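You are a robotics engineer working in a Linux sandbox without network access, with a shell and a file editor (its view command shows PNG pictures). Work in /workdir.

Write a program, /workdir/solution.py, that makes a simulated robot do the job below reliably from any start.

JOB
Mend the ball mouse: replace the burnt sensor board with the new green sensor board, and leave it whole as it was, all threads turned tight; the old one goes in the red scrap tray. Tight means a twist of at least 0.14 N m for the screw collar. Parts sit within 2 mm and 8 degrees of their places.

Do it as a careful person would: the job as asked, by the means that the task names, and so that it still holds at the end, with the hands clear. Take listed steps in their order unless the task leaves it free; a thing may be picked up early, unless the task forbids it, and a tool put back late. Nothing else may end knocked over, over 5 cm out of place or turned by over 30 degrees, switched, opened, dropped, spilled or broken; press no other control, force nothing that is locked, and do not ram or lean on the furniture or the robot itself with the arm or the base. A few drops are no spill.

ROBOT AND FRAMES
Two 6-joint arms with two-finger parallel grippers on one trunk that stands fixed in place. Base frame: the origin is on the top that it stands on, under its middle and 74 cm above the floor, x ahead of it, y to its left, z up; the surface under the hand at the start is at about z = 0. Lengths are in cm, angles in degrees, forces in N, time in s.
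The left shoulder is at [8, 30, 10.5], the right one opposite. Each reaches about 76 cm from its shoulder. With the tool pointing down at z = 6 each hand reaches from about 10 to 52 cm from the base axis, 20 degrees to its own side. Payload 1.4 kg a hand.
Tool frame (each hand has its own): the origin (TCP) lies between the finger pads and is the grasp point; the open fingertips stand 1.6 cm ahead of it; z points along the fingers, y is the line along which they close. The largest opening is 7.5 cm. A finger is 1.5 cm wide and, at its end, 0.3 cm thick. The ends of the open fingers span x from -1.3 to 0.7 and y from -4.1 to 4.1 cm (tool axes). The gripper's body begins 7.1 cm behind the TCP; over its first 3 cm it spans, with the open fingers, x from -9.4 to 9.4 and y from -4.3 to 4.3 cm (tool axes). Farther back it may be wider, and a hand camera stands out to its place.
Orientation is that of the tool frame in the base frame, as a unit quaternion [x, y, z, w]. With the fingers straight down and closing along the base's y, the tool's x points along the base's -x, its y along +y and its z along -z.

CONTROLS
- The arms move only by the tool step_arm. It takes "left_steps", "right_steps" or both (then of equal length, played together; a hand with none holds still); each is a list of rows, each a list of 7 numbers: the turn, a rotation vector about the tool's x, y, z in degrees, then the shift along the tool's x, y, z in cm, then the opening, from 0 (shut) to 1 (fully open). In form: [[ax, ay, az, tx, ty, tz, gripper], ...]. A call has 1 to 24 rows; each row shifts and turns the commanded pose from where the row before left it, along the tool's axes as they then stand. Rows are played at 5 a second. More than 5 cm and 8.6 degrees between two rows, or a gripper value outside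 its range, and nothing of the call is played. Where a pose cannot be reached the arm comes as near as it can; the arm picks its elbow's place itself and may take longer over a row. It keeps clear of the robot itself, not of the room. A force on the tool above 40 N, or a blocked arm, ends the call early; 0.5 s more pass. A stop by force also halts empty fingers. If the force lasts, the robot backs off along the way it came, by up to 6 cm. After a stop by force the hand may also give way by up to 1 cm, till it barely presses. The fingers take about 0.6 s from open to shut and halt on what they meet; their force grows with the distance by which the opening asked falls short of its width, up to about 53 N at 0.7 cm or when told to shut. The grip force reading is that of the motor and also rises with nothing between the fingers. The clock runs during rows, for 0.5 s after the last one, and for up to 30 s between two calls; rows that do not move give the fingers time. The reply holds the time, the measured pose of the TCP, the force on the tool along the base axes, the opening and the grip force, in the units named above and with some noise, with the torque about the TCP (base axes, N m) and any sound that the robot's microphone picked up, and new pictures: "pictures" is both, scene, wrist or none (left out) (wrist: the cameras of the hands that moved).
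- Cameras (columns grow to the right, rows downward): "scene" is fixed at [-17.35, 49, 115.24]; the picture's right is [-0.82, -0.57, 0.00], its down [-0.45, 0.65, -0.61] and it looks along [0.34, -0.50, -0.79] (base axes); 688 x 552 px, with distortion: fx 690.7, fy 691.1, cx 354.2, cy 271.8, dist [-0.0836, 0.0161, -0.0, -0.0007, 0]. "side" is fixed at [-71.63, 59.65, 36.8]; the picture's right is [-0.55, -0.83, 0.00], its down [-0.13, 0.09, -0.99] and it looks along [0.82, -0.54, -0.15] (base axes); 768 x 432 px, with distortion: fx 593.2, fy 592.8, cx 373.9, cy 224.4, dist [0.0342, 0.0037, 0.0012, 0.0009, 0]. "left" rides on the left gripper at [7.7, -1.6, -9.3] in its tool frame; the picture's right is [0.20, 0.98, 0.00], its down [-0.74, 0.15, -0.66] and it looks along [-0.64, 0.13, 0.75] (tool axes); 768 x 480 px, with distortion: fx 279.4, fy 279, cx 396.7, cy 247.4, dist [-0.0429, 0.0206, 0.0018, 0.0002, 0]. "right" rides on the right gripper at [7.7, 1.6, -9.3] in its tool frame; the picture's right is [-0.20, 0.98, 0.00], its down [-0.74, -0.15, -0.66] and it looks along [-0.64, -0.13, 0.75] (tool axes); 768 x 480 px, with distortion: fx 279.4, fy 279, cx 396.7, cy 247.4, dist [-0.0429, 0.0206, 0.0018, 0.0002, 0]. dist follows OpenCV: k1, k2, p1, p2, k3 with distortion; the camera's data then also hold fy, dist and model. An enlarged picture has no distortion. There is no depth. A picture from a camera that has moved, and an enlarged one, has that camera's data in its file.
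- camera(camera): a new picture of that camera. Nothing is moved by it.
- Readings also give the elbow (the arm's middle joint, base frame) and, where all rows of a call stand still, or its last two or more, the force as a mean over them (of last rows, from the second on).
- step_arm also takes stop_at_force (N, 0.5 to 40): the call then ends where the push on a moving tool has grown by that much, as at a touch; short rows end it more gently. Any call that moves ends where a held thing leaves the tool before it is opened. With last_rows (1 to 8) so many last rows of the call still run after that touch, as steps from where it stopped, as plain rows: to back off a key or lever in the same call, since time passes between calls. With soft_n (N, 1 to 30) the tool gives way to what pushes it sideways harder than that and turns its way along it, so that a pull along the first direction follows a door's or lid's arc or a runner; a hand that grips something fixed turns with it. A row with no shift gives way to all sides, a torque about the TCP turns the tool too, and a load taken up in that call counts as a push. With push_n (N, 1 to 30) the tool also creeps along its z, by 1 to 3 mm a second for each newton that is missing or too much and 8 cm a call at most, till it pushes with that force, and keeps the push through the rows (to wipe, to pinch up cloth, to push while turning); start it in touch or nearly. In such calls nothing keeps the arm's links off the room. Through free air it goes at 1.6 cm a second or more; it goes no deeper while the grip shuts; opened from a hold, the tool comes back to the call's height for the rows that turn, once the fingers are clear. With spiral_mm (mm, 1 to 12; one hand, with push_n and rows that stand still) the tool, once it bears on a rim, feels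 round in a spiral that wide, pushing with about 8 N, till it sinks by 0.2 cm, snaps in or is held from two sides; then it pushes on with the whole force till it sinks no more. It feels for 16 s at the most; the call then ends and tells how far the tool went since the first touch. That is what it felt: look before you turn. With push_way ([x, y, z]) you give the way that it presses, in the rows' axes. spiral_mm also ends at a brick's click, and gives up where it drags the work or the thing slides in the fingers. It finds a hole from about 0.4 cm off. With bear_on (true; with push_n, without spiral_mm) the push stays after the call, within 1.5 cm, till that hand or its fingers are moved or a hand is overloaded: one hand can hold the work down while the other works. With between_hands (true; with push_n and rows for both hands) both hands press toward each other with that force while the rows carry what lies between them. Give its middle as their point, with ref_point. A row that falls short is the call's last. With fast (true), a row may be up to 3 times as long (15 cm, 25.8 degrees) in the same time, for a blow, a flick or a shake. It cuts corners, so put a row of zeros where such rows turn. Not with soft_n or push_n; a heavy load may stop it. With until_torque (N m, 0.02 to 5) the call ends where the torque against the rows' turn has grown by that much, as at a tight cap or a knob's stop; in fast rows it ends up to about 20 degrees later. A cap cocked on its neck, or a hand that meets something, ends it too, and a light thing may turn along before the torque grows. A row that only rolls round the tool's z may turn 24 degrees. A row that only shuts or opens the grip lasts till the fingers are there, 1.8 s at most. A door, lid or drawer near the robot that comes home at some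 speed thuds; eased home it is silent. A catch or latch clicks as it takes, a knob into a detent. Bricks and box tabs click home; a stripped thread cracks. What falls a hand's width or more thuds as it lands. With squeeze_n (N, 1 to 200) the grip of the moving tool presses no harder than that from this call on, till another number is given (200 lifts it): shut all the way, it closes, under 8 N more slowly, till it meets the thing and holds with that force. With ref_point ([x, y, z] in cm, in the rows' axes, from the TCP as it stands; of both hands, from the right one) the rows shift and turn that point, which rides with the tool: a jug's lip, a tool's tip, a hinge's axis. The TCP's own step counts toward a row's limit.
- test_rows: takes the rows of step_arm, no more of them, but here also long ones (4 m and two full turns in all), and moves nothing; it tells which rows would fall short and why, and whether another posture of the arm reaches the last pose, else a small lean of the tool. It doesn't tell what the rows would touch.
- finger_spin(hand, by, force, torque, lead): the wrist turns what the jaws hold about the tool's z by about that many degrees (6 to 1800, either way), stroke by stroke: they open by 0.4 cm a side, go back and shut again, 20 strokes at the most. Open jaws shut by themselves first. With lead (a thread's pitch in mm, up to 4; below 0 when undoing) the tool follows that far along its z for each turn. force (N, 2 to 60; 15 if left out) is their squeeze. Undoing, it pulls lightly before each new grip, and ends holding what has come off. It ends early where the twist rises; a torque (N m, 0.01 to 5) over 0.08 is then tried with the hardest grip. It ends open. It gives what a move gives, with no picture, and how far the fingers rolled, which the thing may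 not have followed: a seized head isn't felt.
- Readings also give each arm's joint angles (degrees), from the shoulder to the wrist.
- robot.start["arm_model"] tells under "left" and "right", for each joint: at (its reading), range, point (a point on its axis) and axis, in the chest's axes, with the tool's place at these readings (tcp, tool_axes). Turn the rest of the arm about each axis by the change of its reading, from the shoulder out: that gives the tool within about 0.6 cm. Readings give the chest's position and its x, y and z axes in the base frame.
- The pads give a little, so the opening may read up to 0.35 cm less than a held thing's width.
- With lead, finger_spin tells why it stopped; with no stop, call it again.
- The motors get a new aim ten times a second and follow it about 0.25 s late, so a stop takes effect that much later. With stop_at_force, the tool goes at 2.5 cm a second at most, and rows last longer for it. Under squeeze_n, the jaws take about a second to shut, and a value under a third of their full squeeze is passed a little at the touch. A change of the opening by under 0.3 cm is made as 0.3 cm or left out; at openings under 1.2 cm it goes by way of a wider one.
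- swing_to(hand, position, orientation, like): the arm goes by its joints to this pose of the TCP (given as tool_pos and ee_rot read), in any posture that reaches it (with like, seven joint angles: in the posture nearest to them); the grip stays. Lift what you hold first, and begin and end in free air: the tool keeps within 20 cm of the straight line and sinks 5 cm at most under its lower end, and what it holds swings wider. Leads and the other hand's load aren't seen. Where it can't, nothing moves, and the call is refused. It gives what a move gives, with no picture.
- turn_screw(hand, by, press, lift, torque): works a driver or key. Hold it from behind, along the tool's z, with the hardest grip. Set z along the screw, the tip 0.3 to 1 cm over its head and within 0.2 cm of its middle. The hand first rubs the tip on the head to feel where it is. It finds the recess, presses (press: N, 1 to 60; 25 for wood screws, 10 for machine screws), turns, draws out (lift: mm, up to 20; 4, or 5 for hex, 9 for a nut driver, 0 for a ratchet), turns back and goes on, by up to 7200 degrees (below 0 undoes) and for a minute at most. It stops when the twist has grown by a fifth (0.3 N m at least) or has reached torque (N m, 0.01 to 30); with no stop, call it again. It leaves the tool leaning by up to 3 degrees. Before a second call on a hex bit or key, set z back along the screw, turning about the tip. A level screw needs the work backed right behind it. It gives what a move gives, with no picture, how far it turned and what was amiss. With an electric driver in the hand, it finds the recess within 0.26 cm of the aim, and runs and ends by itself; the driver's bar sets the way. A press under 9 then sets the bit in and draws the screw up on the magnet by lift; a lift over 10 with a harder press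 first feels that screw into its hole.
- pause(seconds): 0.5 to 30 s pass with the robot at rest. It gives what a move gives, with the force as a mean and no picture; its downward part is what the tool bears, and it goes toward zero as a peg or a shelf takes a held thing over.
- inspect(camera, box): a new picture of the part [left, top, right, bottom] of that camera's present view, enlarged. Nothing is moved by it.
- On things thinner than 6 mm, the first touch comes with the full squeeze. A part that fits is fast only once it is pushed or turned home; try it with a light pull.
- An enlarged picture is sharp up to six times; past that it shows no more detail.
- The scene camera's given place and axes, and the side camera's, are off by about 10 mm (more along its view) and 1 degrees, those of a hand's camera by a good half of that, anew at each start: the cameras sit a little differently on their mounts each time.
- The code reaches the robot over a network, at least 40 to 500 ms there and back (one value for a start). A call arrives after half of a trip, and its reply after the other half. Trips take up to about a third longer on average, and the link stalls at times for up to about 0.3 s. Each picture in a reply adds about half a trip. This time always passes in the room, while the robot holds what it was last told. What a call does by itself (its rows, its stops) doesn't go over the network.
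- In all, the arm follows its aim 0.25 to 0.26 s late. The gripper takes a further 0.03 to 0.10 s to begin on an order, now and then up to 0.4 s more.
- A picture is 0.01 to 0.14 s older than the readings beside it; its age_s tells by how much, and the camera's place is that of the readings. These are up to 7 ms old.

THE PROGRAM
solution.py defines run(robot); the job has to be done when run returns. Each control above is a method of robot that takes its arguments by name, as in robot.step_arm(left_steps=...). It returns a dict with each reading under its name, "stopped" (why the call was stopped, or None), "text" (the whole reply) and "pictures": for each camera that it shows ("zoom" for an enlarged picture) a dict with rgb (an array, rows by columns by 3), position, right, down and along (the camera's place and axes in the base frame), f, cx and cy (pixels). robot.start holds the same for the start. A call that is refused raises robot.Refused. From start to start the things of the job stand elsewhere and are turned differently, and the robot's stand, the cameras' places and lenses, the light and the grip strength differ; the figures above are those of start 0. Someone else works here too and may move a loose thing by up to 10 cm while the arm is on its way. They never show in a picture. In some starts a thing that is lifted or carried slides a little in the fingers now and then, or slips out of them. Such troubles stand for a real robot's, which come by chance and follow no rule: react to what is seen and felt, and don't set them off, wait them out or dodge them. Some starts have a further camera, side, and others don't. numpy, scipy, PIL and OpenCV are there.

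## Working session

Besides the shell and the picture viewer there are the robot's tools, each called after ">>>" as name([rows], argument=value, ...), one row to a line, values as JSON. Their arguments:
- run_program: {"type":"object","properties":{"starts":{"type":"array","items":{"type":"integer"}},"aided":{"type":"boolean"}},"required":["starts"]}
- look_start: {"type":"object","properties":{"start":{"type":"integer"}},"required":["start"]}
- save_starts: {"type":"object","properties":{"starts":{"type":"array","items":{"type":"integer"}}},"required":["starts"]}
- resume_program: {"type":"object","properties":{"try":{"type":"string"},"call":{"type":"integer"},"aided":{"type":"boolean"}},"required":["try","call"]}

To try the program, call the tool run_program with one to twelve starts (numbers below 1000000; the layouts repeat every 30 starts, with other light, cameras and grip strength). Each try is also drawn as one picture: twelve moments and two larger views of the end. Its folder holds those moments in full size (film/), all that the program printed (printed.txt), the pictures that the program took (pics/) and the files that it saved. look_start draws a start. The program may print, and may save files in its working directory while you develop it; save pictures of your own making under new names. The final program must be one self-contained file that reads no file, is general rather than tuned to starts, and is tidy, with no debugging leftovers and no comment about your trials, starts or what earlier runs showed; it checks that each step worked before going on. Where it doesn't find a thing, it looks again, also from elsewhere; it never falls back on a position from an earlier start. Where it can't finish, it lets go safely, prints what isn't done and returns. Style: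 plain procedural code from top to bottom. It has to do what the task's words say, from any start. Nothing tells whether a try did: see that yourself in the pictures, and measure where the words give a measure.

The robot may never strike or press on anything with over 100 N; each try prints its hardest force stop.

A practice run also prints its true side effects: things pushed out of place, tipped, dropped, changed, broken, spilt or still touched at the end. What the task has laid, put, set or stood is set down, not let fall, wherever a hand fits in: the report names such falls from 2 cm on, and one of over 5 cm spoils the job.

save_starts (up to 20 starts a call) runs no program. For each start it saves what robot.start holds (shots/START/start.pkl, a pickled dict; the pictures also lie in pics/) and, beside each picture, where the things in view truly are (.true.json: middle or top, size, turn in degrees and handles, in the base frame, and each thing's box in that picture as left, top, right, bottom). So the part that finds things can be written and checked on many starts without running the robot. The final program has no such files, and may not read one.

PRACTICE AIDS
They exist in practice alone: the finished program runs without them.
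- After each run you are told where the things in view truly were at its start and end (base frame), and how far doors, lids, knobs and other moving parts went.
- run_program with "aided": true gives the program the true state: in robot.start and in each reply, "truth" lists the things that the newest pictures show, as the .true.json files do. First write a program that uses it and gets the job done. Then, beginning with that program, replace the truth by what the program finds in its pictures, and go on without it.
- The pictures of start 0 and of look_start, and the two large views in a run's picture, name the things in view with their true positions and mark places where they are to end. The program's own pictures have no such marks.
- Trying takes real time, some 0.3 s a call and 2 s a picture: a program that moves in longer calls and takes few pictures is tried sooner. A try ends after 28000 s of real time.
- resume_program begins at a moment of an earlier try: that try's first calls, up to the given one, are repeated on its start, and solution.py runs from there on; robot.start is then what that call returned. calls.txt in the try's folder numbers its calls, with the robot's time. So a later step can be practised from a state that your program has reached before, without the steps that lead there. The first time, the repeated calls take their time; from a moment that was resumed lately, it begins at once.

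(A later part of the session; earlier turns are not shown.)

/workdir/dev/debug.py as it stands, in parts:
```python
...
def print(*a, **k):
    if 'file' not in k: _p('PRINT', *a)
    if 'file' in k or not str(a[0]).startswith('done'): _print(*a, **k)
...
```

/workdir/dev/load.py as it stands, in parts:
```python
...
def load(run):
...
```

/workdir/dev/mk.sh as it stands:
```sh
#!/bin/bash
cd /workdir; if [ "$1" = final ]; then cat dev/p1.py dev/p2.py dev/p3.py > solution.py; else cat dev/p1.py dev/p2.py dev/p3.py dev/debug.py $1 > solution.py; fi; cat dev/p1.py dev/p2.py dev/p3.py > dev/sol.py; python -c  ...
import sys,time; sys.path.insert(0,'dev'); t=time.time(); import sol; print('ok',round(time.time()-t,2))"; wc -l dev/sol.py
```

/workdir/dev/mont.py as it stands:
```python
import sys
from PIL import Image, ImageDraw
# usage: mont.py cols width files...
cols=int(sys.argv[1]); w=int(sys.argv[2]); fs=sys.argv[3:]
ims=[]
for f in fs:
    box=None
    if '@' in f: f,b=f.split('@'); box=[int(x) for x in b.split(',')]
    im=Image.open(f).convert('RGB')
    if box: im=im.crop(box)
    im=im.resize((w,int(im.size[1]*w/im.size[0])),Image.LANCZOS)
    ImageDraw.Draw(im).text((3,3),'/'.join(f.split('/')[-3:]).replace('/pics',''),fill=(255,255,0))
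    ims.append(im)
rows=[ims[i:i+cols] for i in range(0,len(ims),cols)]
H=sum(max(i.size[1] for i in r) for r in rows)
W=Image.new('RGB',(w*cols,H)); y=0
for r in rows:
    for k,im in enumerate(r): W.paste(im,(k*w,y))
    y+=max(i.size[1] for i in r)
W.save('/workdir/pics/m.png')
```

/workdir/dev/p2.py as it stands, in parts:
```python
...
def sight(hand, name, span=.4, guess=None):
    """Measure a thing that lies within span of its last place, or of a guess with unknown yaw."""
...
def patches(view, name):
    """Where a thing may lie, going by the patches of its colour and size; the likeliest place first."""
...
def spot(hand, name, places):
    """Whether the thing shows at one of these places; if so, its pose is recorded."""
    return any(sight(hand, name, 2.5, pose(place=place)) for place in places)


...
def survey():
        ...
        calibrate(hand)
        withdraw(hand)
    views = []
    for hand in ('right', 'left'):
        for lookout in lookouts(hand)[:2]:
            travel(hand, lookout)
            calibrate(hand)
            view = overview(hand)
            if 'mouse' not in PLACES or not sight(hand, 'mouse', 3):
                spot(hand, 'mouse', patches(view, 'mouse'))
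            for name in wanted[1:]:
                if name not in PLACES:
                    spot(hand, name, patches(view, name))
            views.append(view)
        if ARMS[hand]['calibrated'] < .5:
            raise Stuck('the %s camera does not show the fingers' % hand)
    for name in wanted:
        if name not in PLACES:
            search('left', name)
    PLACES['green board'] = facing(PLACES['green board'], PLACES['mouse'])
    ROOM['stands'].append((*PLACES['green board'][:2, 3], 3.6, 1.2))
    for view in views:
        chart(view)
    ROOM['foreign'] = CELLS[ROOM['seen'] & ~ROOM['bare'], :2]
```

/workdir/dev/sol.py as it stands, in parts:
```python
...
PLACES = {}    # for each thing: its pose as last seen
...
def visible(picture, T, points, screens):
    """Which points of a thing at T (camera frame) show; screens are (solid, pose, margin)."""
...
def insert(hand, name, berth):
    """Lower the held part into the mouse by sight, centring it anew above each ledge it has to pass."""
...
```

```bash
cd /workdir && cat dev/p1.py
```

```text
"""Mend the ball mouse: swap its burnt sensor board for the green one.

The mouse is a stack on a threaded boss: board, lens, bearing cup, ball, screw collar.
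Things are found with the hand cameras, by colour first and then by fitting their outlines.
Poses are 4 x 4 matrices in the base frame; lengths are in cm and angles in degrees.
"""
import cv2
import numpy as np
from scipy.spatial import ConvexHull


class Retry(Exception):
    """A part slipped, was missed or did not go in; the step can be begun again."""


class Stuck(Exception):
    """The job cannot be finished."""


# ---------------------------------------------------------------- geometry

def turn(vector):
    return cv2.Rodrigues(np.radians(np.asarray(vector, float)))[0]


def angles(rotation):
    return np.degrees(cv2.Rodrigues(np.ascontiguousarray(rotation))[0].ravel())


def pose(rotation=(0, 0, 0), place=(0, 0, 0)):
    T = np.eye(4)
    T[:3, :3] = turn(rotation) if np.ndim(rotation) == 1 else rotation
    T[:3, 3] = place
    return T


def inverse(T):
    return pose(T[:3, :3].T, -T[:3, :3].T @ T[:3, 3])


def apply(T, points):
    return np.asarray(points, float) @ T[:3, :3].T + T[:3, 3]


def raised(T, height):
    return pose(place=(0, 0, height)) @ T


def spun(T, angle):
    return T @ pose((0, 0, angle))


def level(T):
    return pose((0, 0, heading(T[:, 0])), T[:3, 3])


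def facing(T, other):
    """The things look the same after half a turn: give the reading that is nearer to another pose."""
    return T if T[:3, 0] @ other[:3, 0] >= 0 else spun(T, 180)


def heading(vector):
    return np.degrees(np.arctan2(vector[1], vector[0]))


def wrap(angle, period=360):
    return (angle + period / 2) % period - period / 2


def lean(T):
    return np.degrees(np.arccos(np.clip(T[2, 2], -1, 1)))


def difference(goal, T):
    return np.r_[angles(goal[:3, :3] @ T[:3, :3].T), goal[:3, 3] - T[:3, 3]]


def downward(yaw, tilt=0):
    """Tool axes with the fingers down, the camera facing yaw and the tips tilted that way."""
    return turn((0, 0, yaw)) @ turn((0, -tilt, 0)) @ np.diag([-1.0, 1, -1])


def circle(radius, z, x=0, count=48):
    a = np.arange(count) * 2 * np.pi / count
    return np.c_[x + radius * np.cos(a), radius * np.sin(a), np.full(count, z)]


def lathe(*profile, count=48):
    return np.vstack([circle(radius, z, count=count) for radius, z in profile])


def sphere(radius, z, count):
    steps = np.linspace(0, np.pi, count + 1)
    return lathe(*zip(radius * np.sin(steps), z + radius * np.cos(steps)), count=2 * count)


def oblong(length, width, z, x=0, y=0):
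    return np.array([[x + a * length / 2, y + b * width / 2, z]
                     for a, b in ((1, 1), (-1, 1), (-1, -1), (1, -1))])


def rounded(length, width, z, rounding):
    corners = oblong(length - 2 * rounding, width - 2 * rounding, z)
    return (corners[:, None] + circle(rounding, 0, count=24)).reshape(-1, 3)


def block(length, width, foot, top, rounding):
    r = rounding
    corners = np.vstack([oblong(length - 2 * r, width - 2 * r, z) for z in (foot + r, top - r)])
    return (corners[:, None] + sphere(r, 0, 8)).reshape(-1, 3)


def faces(points):
    return np.unique(ConvexHull(points).equations.round(4), axis=0)


# ---------------------------------------------------------------- the things

# An edge is (points, colour weights): the weighted colour rises across it, going outward.
# Points that lie in one plane are a line on the thing; others stand for their silhouette.
DARK, LIGHT, ANY = (.33, .33, .33), (-.33, -.33, -.33), (0, 0, 0)
BLUE, RED, YELLOW = (.5, 0, -.5), (-.6, .3, .3), (-.3, -.3, .6)
GREEN, NOT_GREEN, GOLD = (.4, -.7, .3), (-.4, .7, -.3), (-.8, .4, 0)

PLATE = block(12.02, 10, .97, 1.57, .25)
BOSS = lathe((1.83, 2.31), (1.83, 2.75))
DISC = lathe((1.66, 0), (1.66, .16))
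CHIP = block(1.6, 1.2, .16, .87, .04)
PADS = [oblong(.32, .175, .25, x, y) for x in (-.4, .4) for y in (-1.258, 1.258)]
LENS = block(2.1, 1.9, 0, 1.065, .04)
CUP = lathe((2.416, 0), (2.416, 3.715))
BALL = sphere(1.65, 1.7, 16)
COLLAR = lathe((2.975, 0), (2.975, 4.37), (2.105, 5.9))
TRAY = np.vstack([rounded(10.9, 9, .55, .87), rounded(11, 8.97, 2.68, .8)])

# radius, height: bulk.  colour, area: its patch in a picture (cm2).  keyed: its yaw matters.
# turns: how freely a fit may turn it about x, y and z.  margin: what a picture shows round it.
# sure: the share of its edges that a picture has to show when it is sought.
# seat: height of its foot in the mouse; home: how far above that it counts as seated.
# ledges: heights over the seat at which it has to pass an edge.
# width, tip, squeeze: the grip's width, the height of the fingertips over its foot, and the force.
KEYED = dict(keyed=True, turns=(3, 3, 6), margin=0)
ROUND = dict(KEYED, keyed=False, turns=(3, 3, .1))
BOARD = dict(KEYED, solids=[DISC, CHIP], radius=1.7, height=.87,
             seat=3.29, ledges=[.55], home=.15, width=1.2, tip=.47, squeeze=20)
THINGS = {
    'mouse': dict(KEYED, edges=[(PLATE, BLUE), (circle(2.505, 2.31), ANY), (BOSS, DARK)], solids=[BOSS],
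                  radius=7.8, height=1.6, colour='blue', area=(30, 220), sure=.6),
    'tray': dict(KEYED, edges=[(TRAY, RED), (rounded(10.55, 8.5, 2.68, .65), DARK)], solids=[],
                 radius=7.1, height=2.8, colour='red', area=(40, 220), sure=.55),
    'ring': dict(ROUND, edges=[(lathe((2, 0), (2, .58)), DARK), (circle(1.2, .58), ANY)], solids=[],
                 radius=2, height=.6, colour='dark', area=(4, 22), sure=.72),
    'burnt board': dict(BOARD, edges=[(DISC, ANY), (circle(.205, .87), LIGHT)]
                        + [(pad, LIGHT) for pad in PADS], colour='dark', area=(1.5, 16), sure=.84),
    'green board': dict(BOARD, edges=[(DISC, GREEN), (CHIP, NOT_GREEN), (circle(.205, .87), LIGHT)]
                        + [(pad, GOLD) for pad in PADS], colour='green', area=(1.5, 14), sure=.65),
    'lens': dict(KEYED, edges=[(LENS, YELLOW), (circle(.397, 1.07), DARK)], solids=[LENS],
                 radius=1.42, height=1.07, colour='yellow', area=(1.5, 12), sure=.8,
                 seat=3.45, ledges=[.71], home=.15, width=1.9, tip=.4, squeeze=20),
    'cup': dict(ROUND, edges=[(CUP, ANY), (circle(2.416, 3.715), (0, 0, -1)), (circle(1.71, 3.715), ANY),
                              (circle(.796, 2.81), ANY)], solids=[],
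                radius=2.42, height=3.7, colour='white', area=(6, 60), sure=.8,
                seat=2.3, ledges=[1.15, .45], home=.2, width=4.84, tip=1.6, squeeze=20),
    'ball': dict(ROUND, edges=[(BALL, RED)], solids=[], turns=(.01, .01, .01), margin=9,
                 radius=1.7, height=3.4, colour='red', area=(4, 22), sure=.7,
                 seat=5.05, ledges=[], home=.5, width=3.4, tip=1.25, squeeze=25),
    'collar': dict(ROUND, edges=[(COLLAR, DARK), (circle(2.105, 5.9), ANY), (circle(1.617, 5.9), ANY)], solids=[],
                   radius=2.98, height=5.9, colour='dark', area=(18, 110), sure=.72,
                   seat=1.65, ledges=[4.35, .66], home=.6, width=5.95, tip=1.35, squeeze=30),
}
for thing in THINGS.values():
    thing['solids'] = [(faces(piece), np.eye(4)) for piece in thing['solids']]

# The parts' bodies, each of which may hide those before it.
BODIES = {'burnt board': [DISC, CHIP], 'green board': [DISC, CHIP], 'lens': [LENS],
          'cup': [CUP], 'collar': [COLLAR], 'ball': [sphere(1.7, 1.7, 6)]}
BODIES = {name: [faces(piece) for piece in pieces] for name, pieces in BODIES.items()}

LANDMARKS = ('mouse', 'tray', 'ring')
PIN_TOP = 3.85
FULL_GAP = 7.5
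PLAY = 1.2     # how much wider than a part the fingers open
PITCH = .2
THREAD = .4    # how far the collar rises before it comes off
TIGHT = .31    # the twist (N m) that only the collar's seat can give
FINGERTIP = np.array([.1, 0, 1.6])
JOINTS = (0, 1, 3, 4, 5, 6)
SIDE = {'left': 1, 'right': -1}
ROBOT_COLUMNS = [(0, 0, 6, 99), (6, 30, 6, 99), (6, -30, 6, 99)]
CELLS = np.mgrid[8:58, -52:53, 0:1].reshape(3, -1).T.astype(float)
LOOKOUTS = ((20, 22, 0), (20, 5, -10), (28, 18, -60), (27, 34, 10), (20, 12, 50))

ROOM = {}      # the robot, its readings, and which cells of the table were seen and are bare
ARMS = {}      # for each hand: its kinematics, errors, camera and what it holds
PLACES = {}    # for each thing: its pose as last seen
STACK = {}     # for each part in the mouse: its pose in the mouse's frame


def finger(gap, side):
    """The blade of one finger, in the tool frame."""
    tip = [[x, y, 1.6] for x in (.7, -.42) for y in (0, .28)]
    root = [[x, y, -1.2] for x in (.7, -2.9) for y in (.05, .82)]
    return (np.array(tip + root) + [0, gap / 2, 0]) * [1, side, 1]


def finger_root(gap, side):
    low = [[x, y, -1.2] for x in (.7, -4.5) for y in (.05, .82)]
    high = [[x, y, -5] for x in (.7, -9.4) for y in (.3, 3)]
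    return (np.array(low + high) + [0, gap / 2, 0]) * [1, side, 1]


# ---------------------------------------------------------------- outlines in pictures

def project(picture, points):
    x, y = points[..., 0] / points[..., 2], points[..., 1] / points[..., 2]
    k1, k2, p1, p2, k3 = picture.get('dist', np.zeros(5))
    r = x * x + y * y
    s = 1 + r * (k1 + r * (k2 + r * k3))
    u = x * s + 2 * p1 * x * y + p2 * (r + 2 * x * x)
    v = y * s + 2 * p2 * x * y + p1 * (r + 2 * y * y)
    return np.stack([u * picture['f'] + picture['cx'],
                     v * picture.get('fy', picture['f']) + picture['cy']], -1)


def ray(picture, pixel):
    lens = np.array([[picture['f'], 0, picture['cx']],
                     [0, picture.get('fy', picture['f']), picture['cy']], [0, 0, 1.0]])
    flat = cv2.undistortPoints(np.array([[pixel]], float), lens,
                               np.array(picture.get('dist', np.zeros(5)), float))
    direction = np.r_[flat.ravel(), 1]
    return direction / np.linalg.norm(direction)


def hidden(solid, viewpoint, points, margin):
    """Whether the lines of sight from the viewpoint to the points pass through a convex solid."""
    start = solid[:, :3] @ viewpoint + solid[:, 3] - margin
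    slope = (points - viewpoint) @ solid[:, :3].T
    crossing = -start / np.where(slope == 0, 1e-12, slope)
    return np.where(slope < 0, crossing, 0).max(1) < np.where(slope >= 0, crossing, 1).min(1).clip(max=1)


def visible(picture, T, points, screens):
    """Which points of a thing at T (camera frame) show; screens are (solid, pose, margin)."""
    seen = apply(T, points)
    ahead = seen[:, 2] > .4 * np.linalg.norm(seen, axis=1)
    pixels = project(picture, np.where(ahead[:, None], seen, [0, 0, 1]))
    shown = ahead & (pixels > 3).all(1) & (pixels < np.array(picture['rgb'].shape[1::-1]) - 4).all(1)
    for solid, at, margin in screens:
        back = inverse(at)
        shown &= ~hidden(solid, back[:3, 3], apply(back, seen), margin)
    return shown


def edge_points(picture, thing, T, screens):
    """Visible points on a thing's edges, their outward normals in the picture and their weights."""
    points, normals, weights = [], [], []
    for shape, weight in thing['edges']:
        flat = project(picture, apply(T, shape))
        loop = shape[ConvexHull(flat).vertices]
        sides = np.roll(loop, -1, 0) - loop
        lengths = np.linalg.norm(sides, axis=1)
        ends = np.r_[0, np.cumsum(lengths)]
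        count = int(max(10, ends[-1] / (.05 + .025 * thing['radius'])))
        steps = (np.arange(count) + .5) * ends[-1] / count
        i = np.searchsorted(ends, steps) - 1
        way = sides[i] / lengths[i, None]
        on = loop[i] + way * (steps - ends[i])[:, None]
        along = project(picture, apply(T, on + way * 1e-3)) - project(picture, apply(T, on))
        along /= np.linalg.norm(along, axis=1)[:, None] + 1e-12
        points.append(on)
        normals.append(np.c_[along[:, 1], -along[:, 0]])
        weights.append(np.tile(weight, (count, 1)))
    points, normals, weights = map(np.concatenate, (points, normals, weights))
    own = [(solid, T @ at, -.02) for solid, at in thing['solids']]
    shown = visible(picture, T, points, own + screens) & (points[:, 2] > thing.get('above', -99))
    return points[shown], normals[shown], weights[shown]


def nearest_edges(picture, pixels, normals, weights, reach):
    """For each pixel: how far along its normal the best edge lies, and that edge's contrast."""
    if 'soft' not in picture:
        picture['soft'] = cv2.GaussianBlur(picture['rgb'].astype(np.float32), (0, 0), .8)
    steps = np.arange(-reach - 4, reach + 5)
    profile = 0
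    for aside in (-2, 0, 2):
        at = pixels[:, None] + normals[:, None] * steps[:, None] + aside * normals[:, None, ::-1] * [-1, 1]
        profile = profile + cv2.remap(picture['soft'], at.astype(np.float32), None,
                                      cv2.INTER_LINEAR, borderMode=cv2.BORDER_REPLICATE) / 3
    slope = profile[:, 2:] - profile[:, :-2]
    rise = slope / (profile[:, 1:-1] + 25)
    contrast = np.where(weights.any(1)[:, None], np.einsum('nsc,nc->ns', rise, weights),
                        np.linalg.norm(rise, axis=2) / 1.7)
    here = contrast[:, 3:-3]
    peaks = np.where((here >= contrast[:, 2:-4]) & (here >= contrast[:, 4:-2]), here, 0)
    rows = np.arange(len(pixels))
    peak = (peaks * np.exp(-.5 * (steps[4:-4] / reach) ** 2)).argmax(1)
    steepness = np.linalg.norm(slope, axis=2)
    top = peak + 1 + steepness[rows[:, None], peak[:, None] + np.arange(1, 6)].argmax(1)
    a, b, c = (steepness[rows, top + k] for k in (-1, 0, 1))
    return top - reach - 3 + np.clip((a - c) / (2 * (a - 2 * b + c) - 1e-9), -1, 1), peaks[rows, peak]


def best(results):
    """Of pairs of a pose and its quality, the one with the highest quality."""
    return max(results, key=lambda result: result[1])


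def nudged(T, change, pivot):
    rotation = turn(change[:3])
    return T @ pose(rotation, pivot - rotation @ pivot + change[3:])


def fit(picture, thing, T, screens, spread):
    """Refine a thing's pose in the camera frame; also give the share of its edges that were found."""
    pivot = np.array([0, 0, thing['height'] / 2])
    stiffness = np.asarray(spread, float) ** -2
    change = np.zeros(6)
    for reach in (16, 8, 4, 3):
        points, normals, weights = edge_points(picture, thing, nudged(T, change, pivot), screens)
        if len(points) < 25:
            return T, 0

        def pixels(trial):
            return project(picture, apply(nudged(T, trial, pivot), points))

        start = pixels(change)
        offset, contrast = nearest_edges(picture, start, normals, weights, reach)
        trust = np.clip(contrast / .02 - 1, 0, 1)
        slopes = np.stack([((pixels(change + e * 1e-4) - start) * normals).sum(1) / 1e-4
                           for e in np.eye(6)], 1)
        for cutoff in np.geomspace(reach * 1.5, max(1.5, reach / 4), 6):
            miss = ((pixels(change) - start) * normals).sum(1) - offset
            weight = trust * np.clip(1 - (miss / cutoff) ** 2, 0, 1) ** 2 / max(1, reach / 4) ** 2
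            change = change - np.linalg.solve(slopes.T @ (slopes * weight[:, None]) + np.diag(stiffness),
                                              slopes.T @ (weight * miss) + stiffness * change)
    return nudged(T, change, pivot), np.mean((np.abs(miss) < 1.5) & (trust > .3))


def hunt(picture, thing, T, screens, span, yaws):
    """Slide and turn a thing's outline over the picture; give the best match at each distance."""
    pivot = np.array([0, 0, thing['height'] / 2])
    middle = apply(T, pivot)
    distance = np.linalg.norm(middle)
    scale = picture['f'] / middle[2]
    shrink = max(1, thing['radius'] * scale / 32)
    n = int(span * scale / shrink) + 1
    small = cv2.resize(picture['rgb'], None, fx=1 / shrink, fy=1 / shrink, interpolation=cv2.INTER_AREA)
    small = cv2.GaussianBlur(small.astype(np.float32), (0, 0), 1)
    slopes = [np.pad(g / (small + 25), ((n + 2, n + 2), (n + 2, n + 2), (0, 0)))
              for g in np.gradient(small, axis=(1, 0))]
    tinted = {weight: [g @ np.float32(weight if any(weight) else DARK) for g in slopes]
              for _, weight in thing['edges']}

    def slide(depth, yaw):
        trial = pose(place=middle * (depth - 1)) @ spun(T, yaw)
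        points, normals, weights = edge_points(picture, thing, trial, screens)
        corners = ((project(picture, apply(trial, points)) + .5) / shrink + 1.5).round().astype(int)
        match = np.zeros((2 * n + 1, 2 * n + 1), np.float32)
        for (u, v), normal, weight in zip(corners, normals.astype(np.float32), weights):
            window = np.s_[v:v + 2 * n + 1, u:u + 2 * n + 1]
            across, down = tinted[tuple(weight)]
            rise = np.tanh((across[window] * normal[0] + down[window] * normal[1]) / .05)
            match += rise if weight.any() else np.abs(rise) / 2
        v, u = np.unravel_index(match.argmax(), match.shape)
        way = ray(picture, project(picture, middle) + shrink * np.array([u - n, v - n]))
        return pose(place=(way * distance - middle) * depth) @ trial, match.max() / (len(points) + 10)

    steps = round(span / distance / .035)
    return [best(slide(depth, yaw) for yaw in yaws) for depth in 1 + .035 * np.arange(-steps, steps + 1)]


def measure(picture, thing, T, screens, span, yaws, spread):
    """The best fit of a thing, begun at its expected pose and at the likeliest matches round it."""
    matches = sorted(hunt(picture, thing, T, screens, span, yaws), key=lambda match: -match[1])
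    return best(fit(picture, thing, start, screens, spread) for start, _ in [(T, 0)] + matches[:7])


def colours(picture, gain):
    """Masks of the colours in a picture; the gain makes the table's wood read (1.5, 1.25, 0.9)."""
    r, g, b = np.log(cv2.GaussianBlur(picture['rgb'].astype(np.float32), (0, 0), 1) * gain + .05).transpose(2, 0, 1)
    return {'wood': (np.abs(r - g - .18) < .12) & (np.abs(g - b - .33) < .17) & (g > -.65),
            'blue': (b - r > .15) & (g > -.7),
            'green': (g - r > .25) & (g - b > .1),
            'red': r - g > .52,
            'yellow': (g - b > .52) & (r - g < .3),
            'white': (np.abs(r - b - .07) < .2) & (g > -.35),
            'dark': (np.maximum(r, g) < -.35) & (g - r < .3)}
```

```bash
cd /workdir && python dev/mont.py 2 760 runs/032_start210/f0016_mouse_83.jpg runs/032_start210/f0021_mouse_80.jpg runs/032_start210/f0025_mouse_80.jpg runs/032_start210/f0029_mouse_23.jpg && ls -la pics/m.png; grep -n "errors" runs/032_start210/dbg.txt | cut -c1-400; grep -n "GRASP\|travel left" runs/032_start210/dbg.txt | cut -c1-160
```

```text
-rw-r--r-- 1 agent agent 1104021 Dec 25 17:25 pics/m.png
20:[25 27s] errors [  0.16   1.11   0.64   2.46  -3.83  -0.06  -0.08   0.14   0.65   0.05   0.01  -0.    -0.    -0.07  26.77 -10.94 -90.41] [  0.05   1.13  -1.42  -2.94   0.2   -0.69   0.64  -0.34  -0.16  -0.47  -0.07   0.07  -0.03   0.01  32.17  -9.9  -94.12]
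440:[620 698s] errors [  0.16   1.11   0.64   2.46  -3.83  -0.06  -0.08   0.14   0.65   0.05   0.01  -0.    -0.    -0.07  26.77 -10.94 -90.41] [ -0.88   0.2   -0.61  -4.35   0.1   -4.1    0.31   0.02   0.3    0.13  -0.49   0.01  -0.07  -0.14  33.18  -9.83 -93.77]
14:[18 23s] travel left [19.76 21.92 16.  ] goal [20. 22. 16.]
17:[22 27s] travel left [19.81  5.31 15.92] goal [20.  5. 16.]
72:[98 142s] GRASP collar table right tilt 0 yaw 149
100:[155 192s] GRASP ball ring right tilt 0 yaw 150
122:[189 226s] GRASP cup table right tilt 0 yaw 150
145:[233 274s] GRASP lens table right tilt 0 yaw 89
167:[270 312s] GRASP burnt board tray right tilt 0 yaw 89
192:[311 351s] GRASP green board mouse right tilt 10 yaw 96
239:[361 396s] GRASP lens mouse right tilt 0 yaw 30
275:[401 432s] GRASP cup mouse right tilt 0 yaw -60
318:[448 480s] GRASP ball mouse right tilt 0 yaw -30
338:[490 528s] GRASP collar mouse right tilt 0 yaw 90
```

View /workdir/pics/m.png

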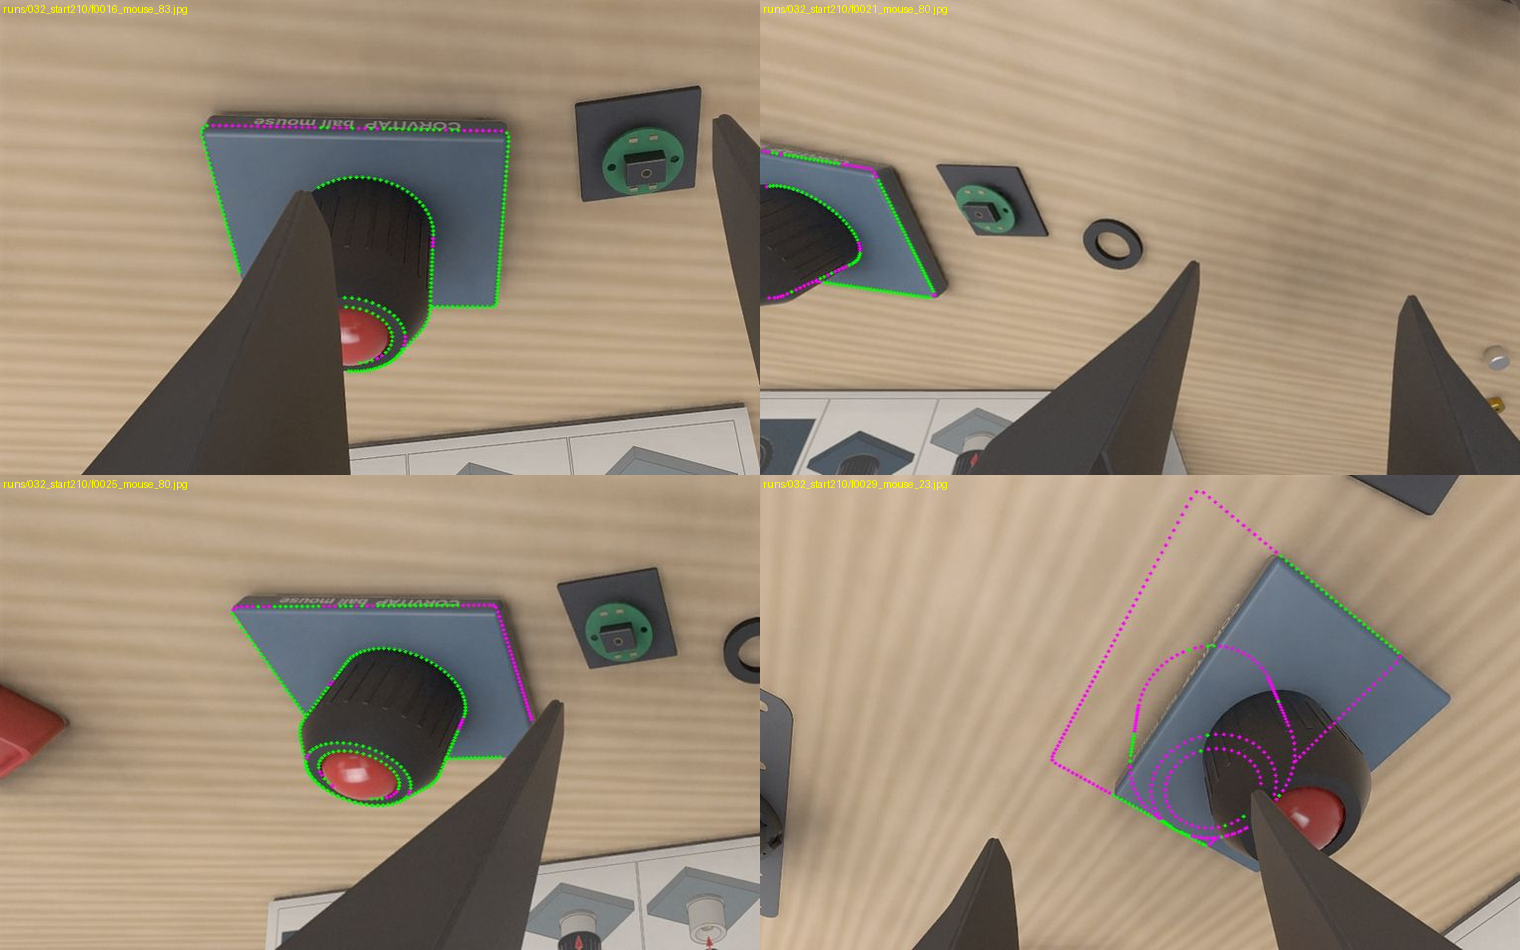

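```bash
cd /workdir && cat > /tmp/surv.py <<'E'
import re,glob,sys,numpy as np,pickle
sys.path.insert(0,'dev')
import sol
for d in sorted(glob.glob('runs/02[78]_*')+glob.glob('runs/03[02]_*')):
    try: L=open(d+'/dbg.txt').read().split('\n')
    except: continue
    S=[];end=None
    for l in L:
        m=re.match(r'\[(\d+) \d+s\] sight (\w+) mouse ([\d.]+) True q ([\d.]+) \[(.*?)\] yaw (\S+) lean (\S+)',l)
        if m: S.append((int(m[1]),m[2],float(m[3]),float(m[4]),np.array(m[5].split(),float),float(m[7])))
        if 'done: find' in l: end=int(l[1:].split()[0])
    ref=[s for s in S if s[0]>end and s[2]<.5][0][4]
    used=''.join(sorted(set(re.findall(r'GRASP .*? (l|r)(?:eft|ight) tilt','\n'.join(L)))))
    F=pickle.load(open(d+'/fits.pkl','rb'))
    out=[]
    for s in S:
        if s[0]>end: break
        f=max([f for f in F if f[0]==s[0] and f[1]=='mouse'],key=lambda f:f[4])
        pic=dict(f[5]); n=int(round(2*max(pic['cx'],0)))
        out.append('%s%.1f/%.1f'%(s[1][0],np.hypot(*(s[4]-ref)[:2]),s[5]))
    print(d[5:],used,' '.join(out))
E
python /tmp/surv.py
```

```text
027_start100 lr r1.0/0.1 l0.5/0.0 l0.4/0.1
027_start101 lr r1.7/0.0 r2.4/0.3 l0.4/0.1 l0.2/0.2
027_start102 lr r0.3/0.0 r0.2/0.2 l1.0/0.0 l0.5/0.2
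027_start103 lr r1.5/0.1 l1.8/0.0 l0.4/0.3
027_start104 lr r1.0/0.0 r0.9/0.2 l1.6/0.1 l0.1/0.2
027_start105 lr r1.1/0.0 r1.1/0.3 l0.7/0.1 l0.2/0.2
027_start106 lr r0.3/0.1 l0.2/0.0 l0.2/0.2
027_start107 lr r1.7/0.0 r0.9/0.2 l0.9/0.1 l0.2/0.1
027_start108 r r0.8/0.1 r0.4/0.1 l3.3/0.3 l3.5/2.9
027_start109 lr r0.5/0.0 l0.7/0.0 l0.1/0.2
027_start110 lr r0.6/0.0 r0.2/0.4 l1.1/0.0 l0.4/0.3
027_start111 lr r0.4/0.0 r0.6/0.3 l0.4/0.0 l0.3/0.2
028_start112 lr r0.2/0.0 r0.1/0.3 l3.5/0.3 l3.5/5.8
028_start113 lr r2.1/0.0 r2.6/0.1 l0.0/0.1 l0.1/0.2
028_start114 lr r2.8/0.0 r2.2/0.2 l1.5/0.0 l0.4/0.2
028_start115 lr r0.5/0.0 r0.5/0.1 l0.8/0.0 l0.3/0.2
028_start116 lr r1.8/0.1 r2.1/0.2 l1.1/0.0 l0.5/0.3
028_start117 l r3.4/0.2 l0.3/0.0 l0.5/0.2
028_start118 lr r1.9/0.0 r1.5/0.3 l0.7/0.1 l0.2/0.3
028_start119 lr r2.9/0.1 r3.0/0.2 l3.2/0.0 l0.7/0.4
028_start120 r r1.4/0.1 r1.1/0.1 l3.8/0.1
028_start121 lr r1.5/0.0 r0.4/0.1 l1.4/0.0 l1.3/0.1
028_start122 lr r2.2/0.0 l0.9/0.1 l0.3/0.1
028_start123 lr r3.4/0.2 l1.5/0.0 l0.7/0.2
030_start104 lr r1.1/0.0 r1.0/0.2 l1.6/0.1 l0.1/0.2
030_start119 lr r2.8/0.1 r3.0/0.2 l3.3/0.0 l0.8/0.3
030_start124 lr r3.5/0.0 r2.6/0.4 l1.9/0.0 l0.8/0.4
030_start125 lr r0.4/0.0 r0.3/0.1 l2.3/0.0 l0.5/0.2
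030_start126 lr r0.2/0.0 l0.9/0.0 l0.4/0.1
030_start127 lr r0.7/0.1 l1.6/0.0 l0.6/0.2
030_start128 lr r0.2/0.1 r1.0/0.5 l0.9/0.0 l0.3/0.3
030_start129 lr r0.8/0.0 r0.3/0.3 l1.5/0.0 l1.3/0.2
030_start135 lr r1.4/0.0 l1.1/0.1 l0.0/0.2
030_start136 lr r0.4/0.1 l0.2/0.0 l0.1/0.2
030_start137 lr r1.8/0.0 r1.1/0.2 l1.0/0.1 l0.2/0.1
030_start138 r r0.7/0.1 r0.4/0.2 l1.2/0.0 l1.6/0.0
032_start204 lr r2.6/0.0 r2.0/0.2 l1.5/0.0 l0.5/0.2
032_start210 r r0.9/0.1 r1.0/0.1 l5.8/0.1 l6.5/5.2
```

```bash
cd /workdir && cat > /tmp/surv2.py <<'E'
import re,glob,sys,numpy as np,pickle,cv2
sys.path.insert(0,'dev')
import sol
rows=[]
for d in sorted(glob.glob('runs/02[78]_*')+glob.glob('runs/03[02]_*')):
    try: L=open(d+'/dbg.txt').read().split('\n')
    except: continue
    S=[];end=None
    for l in L:
        m=re.match(r'\[(\d+) \d+s\] sight (\w+) mouse ([\d.]+) True q ([\d.]+) \[(.*?)\] yaw (\S+) lean (\S+)',l)
        if m: S.append((int(m[1]),m[2],float(m[3]),float(m[4]),np.array(m[5].split(),float),float(m[7])))
        if 'done: find' in l: end=int(l[1:].split()[0])
    ref=[s for s in S if s[0]>end and s[2]<.5][0][4]
    F=pickle.load(open(d+'/fits.pkl','rb'))
    for s in S:
        f=max([f for f in F if f[0]==s[0] and f[1]=='mouse'],key=lambda f:f[4])
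        pic=dict(f[5])
        im=cv2.imread(glob.glob(d+'/f%04d_mouse_*.jpg'%s[0])[0]) if s[0]<=end or 'sh' not in globals() else sh
        sh=im
        pic['rgb']=im
        fr=sol.visible(pic,f[3],sol.PLATE,[]).mean()
        rows.append((d[5:],s[0],s[0]<=end,s[1][0],s[2],s[3],fr,np.hypot(*(s[4]-ref)[:2]),s[5],np.linalg.norm(f[3][:3,3])))
print('survey, partly framed')
for r in rows:
    if r[2] and (r[6]<.9 or r[8]>1): print('%s %d %s span %.1f q %.2f framed %.2f off %.1f lean %.1f dist %.0f'%(r[0],r[1],*r[3:]))
print('later')
fr=np.array([r[6] for r in rows if not r[2]]); print(len(fr),np.percentile(fr,[0,1,5,25,50]))
for r in rows:
    if not r[2] and (r[6]<.7 and r[4]>1.5 or r[8]>1.2): print('%s %d %s span %.1f q %.2f framed %.2f off %.1f lean %.1f dist %.0f'%(r[0],r[1],*r[3:]))
E
python /tmp/surv2.py
```

```text
survey, partly framed
027_start108 22 l span 3.0 q 0.74 framed 0.75 off 3.3 lean 0.3 dist 43
027_start108 28 l span 3.0 q 0.85 framed 1.00 off 3.5 lean 2.9 dist 36
027_start110 21 l span 3.0 q 0.78 framed 0.75 off 1.1 lean 0.0 dist 37
028_start112 20 l span 3.0 q 0.85 framed 0.75 off 3.5 lean 0.3 dist 43
028_start112 24 l span 3.0 q 0.83 framed 1.00 off 3.5 lean 5.8 dist 33
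030_start138 23 l span 3.0 q 0.77 framed 0.75 off 1.2 lean 0.0 dist 44
032_start210 21 l span 3.0 q 0.81 framed 0.75 off 5.8 lean 0.1 dist 46
032_start210 25 l span 3.0 q 0.81 framed 1.00 off 6.5 lean 5.2 dist 34
later
4535 [0.75       0.75       0.75       0.75       0.82725694]
028_start112 356 l span 2.5 q 0.88 framed 1.00 off 2.3 lean 3.9 dist 21
028_start112 358 l span 0.6 q 0.83 framed 1.00 off 1.8 lean 1.9 dist 18
```

```bash
cd /workdir && python - <<'E'
p='dev/p2.py'; s=open(p).read()
old="""            if 'mouse' not in PLACES or not sight(hand, 'mouse', 3):
                spot(hand, 'mouse', patches(view, 'mouse'))
            for name in wanted[1:]:
                if name not in PLACES:
                    spot(hand, name, patches(view, name))
"""
new="""            for name in wanted:
                if name == 'mouse' or name not in PLACES:
                    spot(hand, name, patches(view, name))
"""
assert s.count(old)==1
open(p,'w').write(s.replace(old,new))
E
dev/mk.sh; cat dev/sum.sh
```

```text
ok 0.23
1386 dev/sol.py
#!/bin/bash
# one line of collar strokes, the tightening and call counts per run
for d in /workdir/runs/$1_start*; do s=${d##*start}; echo -n "$s: "; awk '/DONE collar table/{exit} /COLLAR/{printf " | %s(%s)", $4, $NF} /STOPPED/{printf " STOP"} /collar 0.8 True.*in mouse/{match($0,/\[[^]]*\] yaw/); split(substr($0,RSTART+1,RLENGTH-6),a," "); printf " %.2f", a[3]-1.65}' $d/dbg.txt; echo -n "  || "; grep -h "TIGHTEN T" $d/dbg.txt | awk '{printf "drag %s tq %s ", $6, $NF}';  grep COLLAR $d/dbg.txt | tail -1 | awk '{print $4, $NF}'; done
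grep -h "False q" /workdir/runs/$1_start*/dbg.txt | cut -d' ' -f3- | sed -E 's/(left|right) //; s/ q .*//' | sort | uniq -c
```

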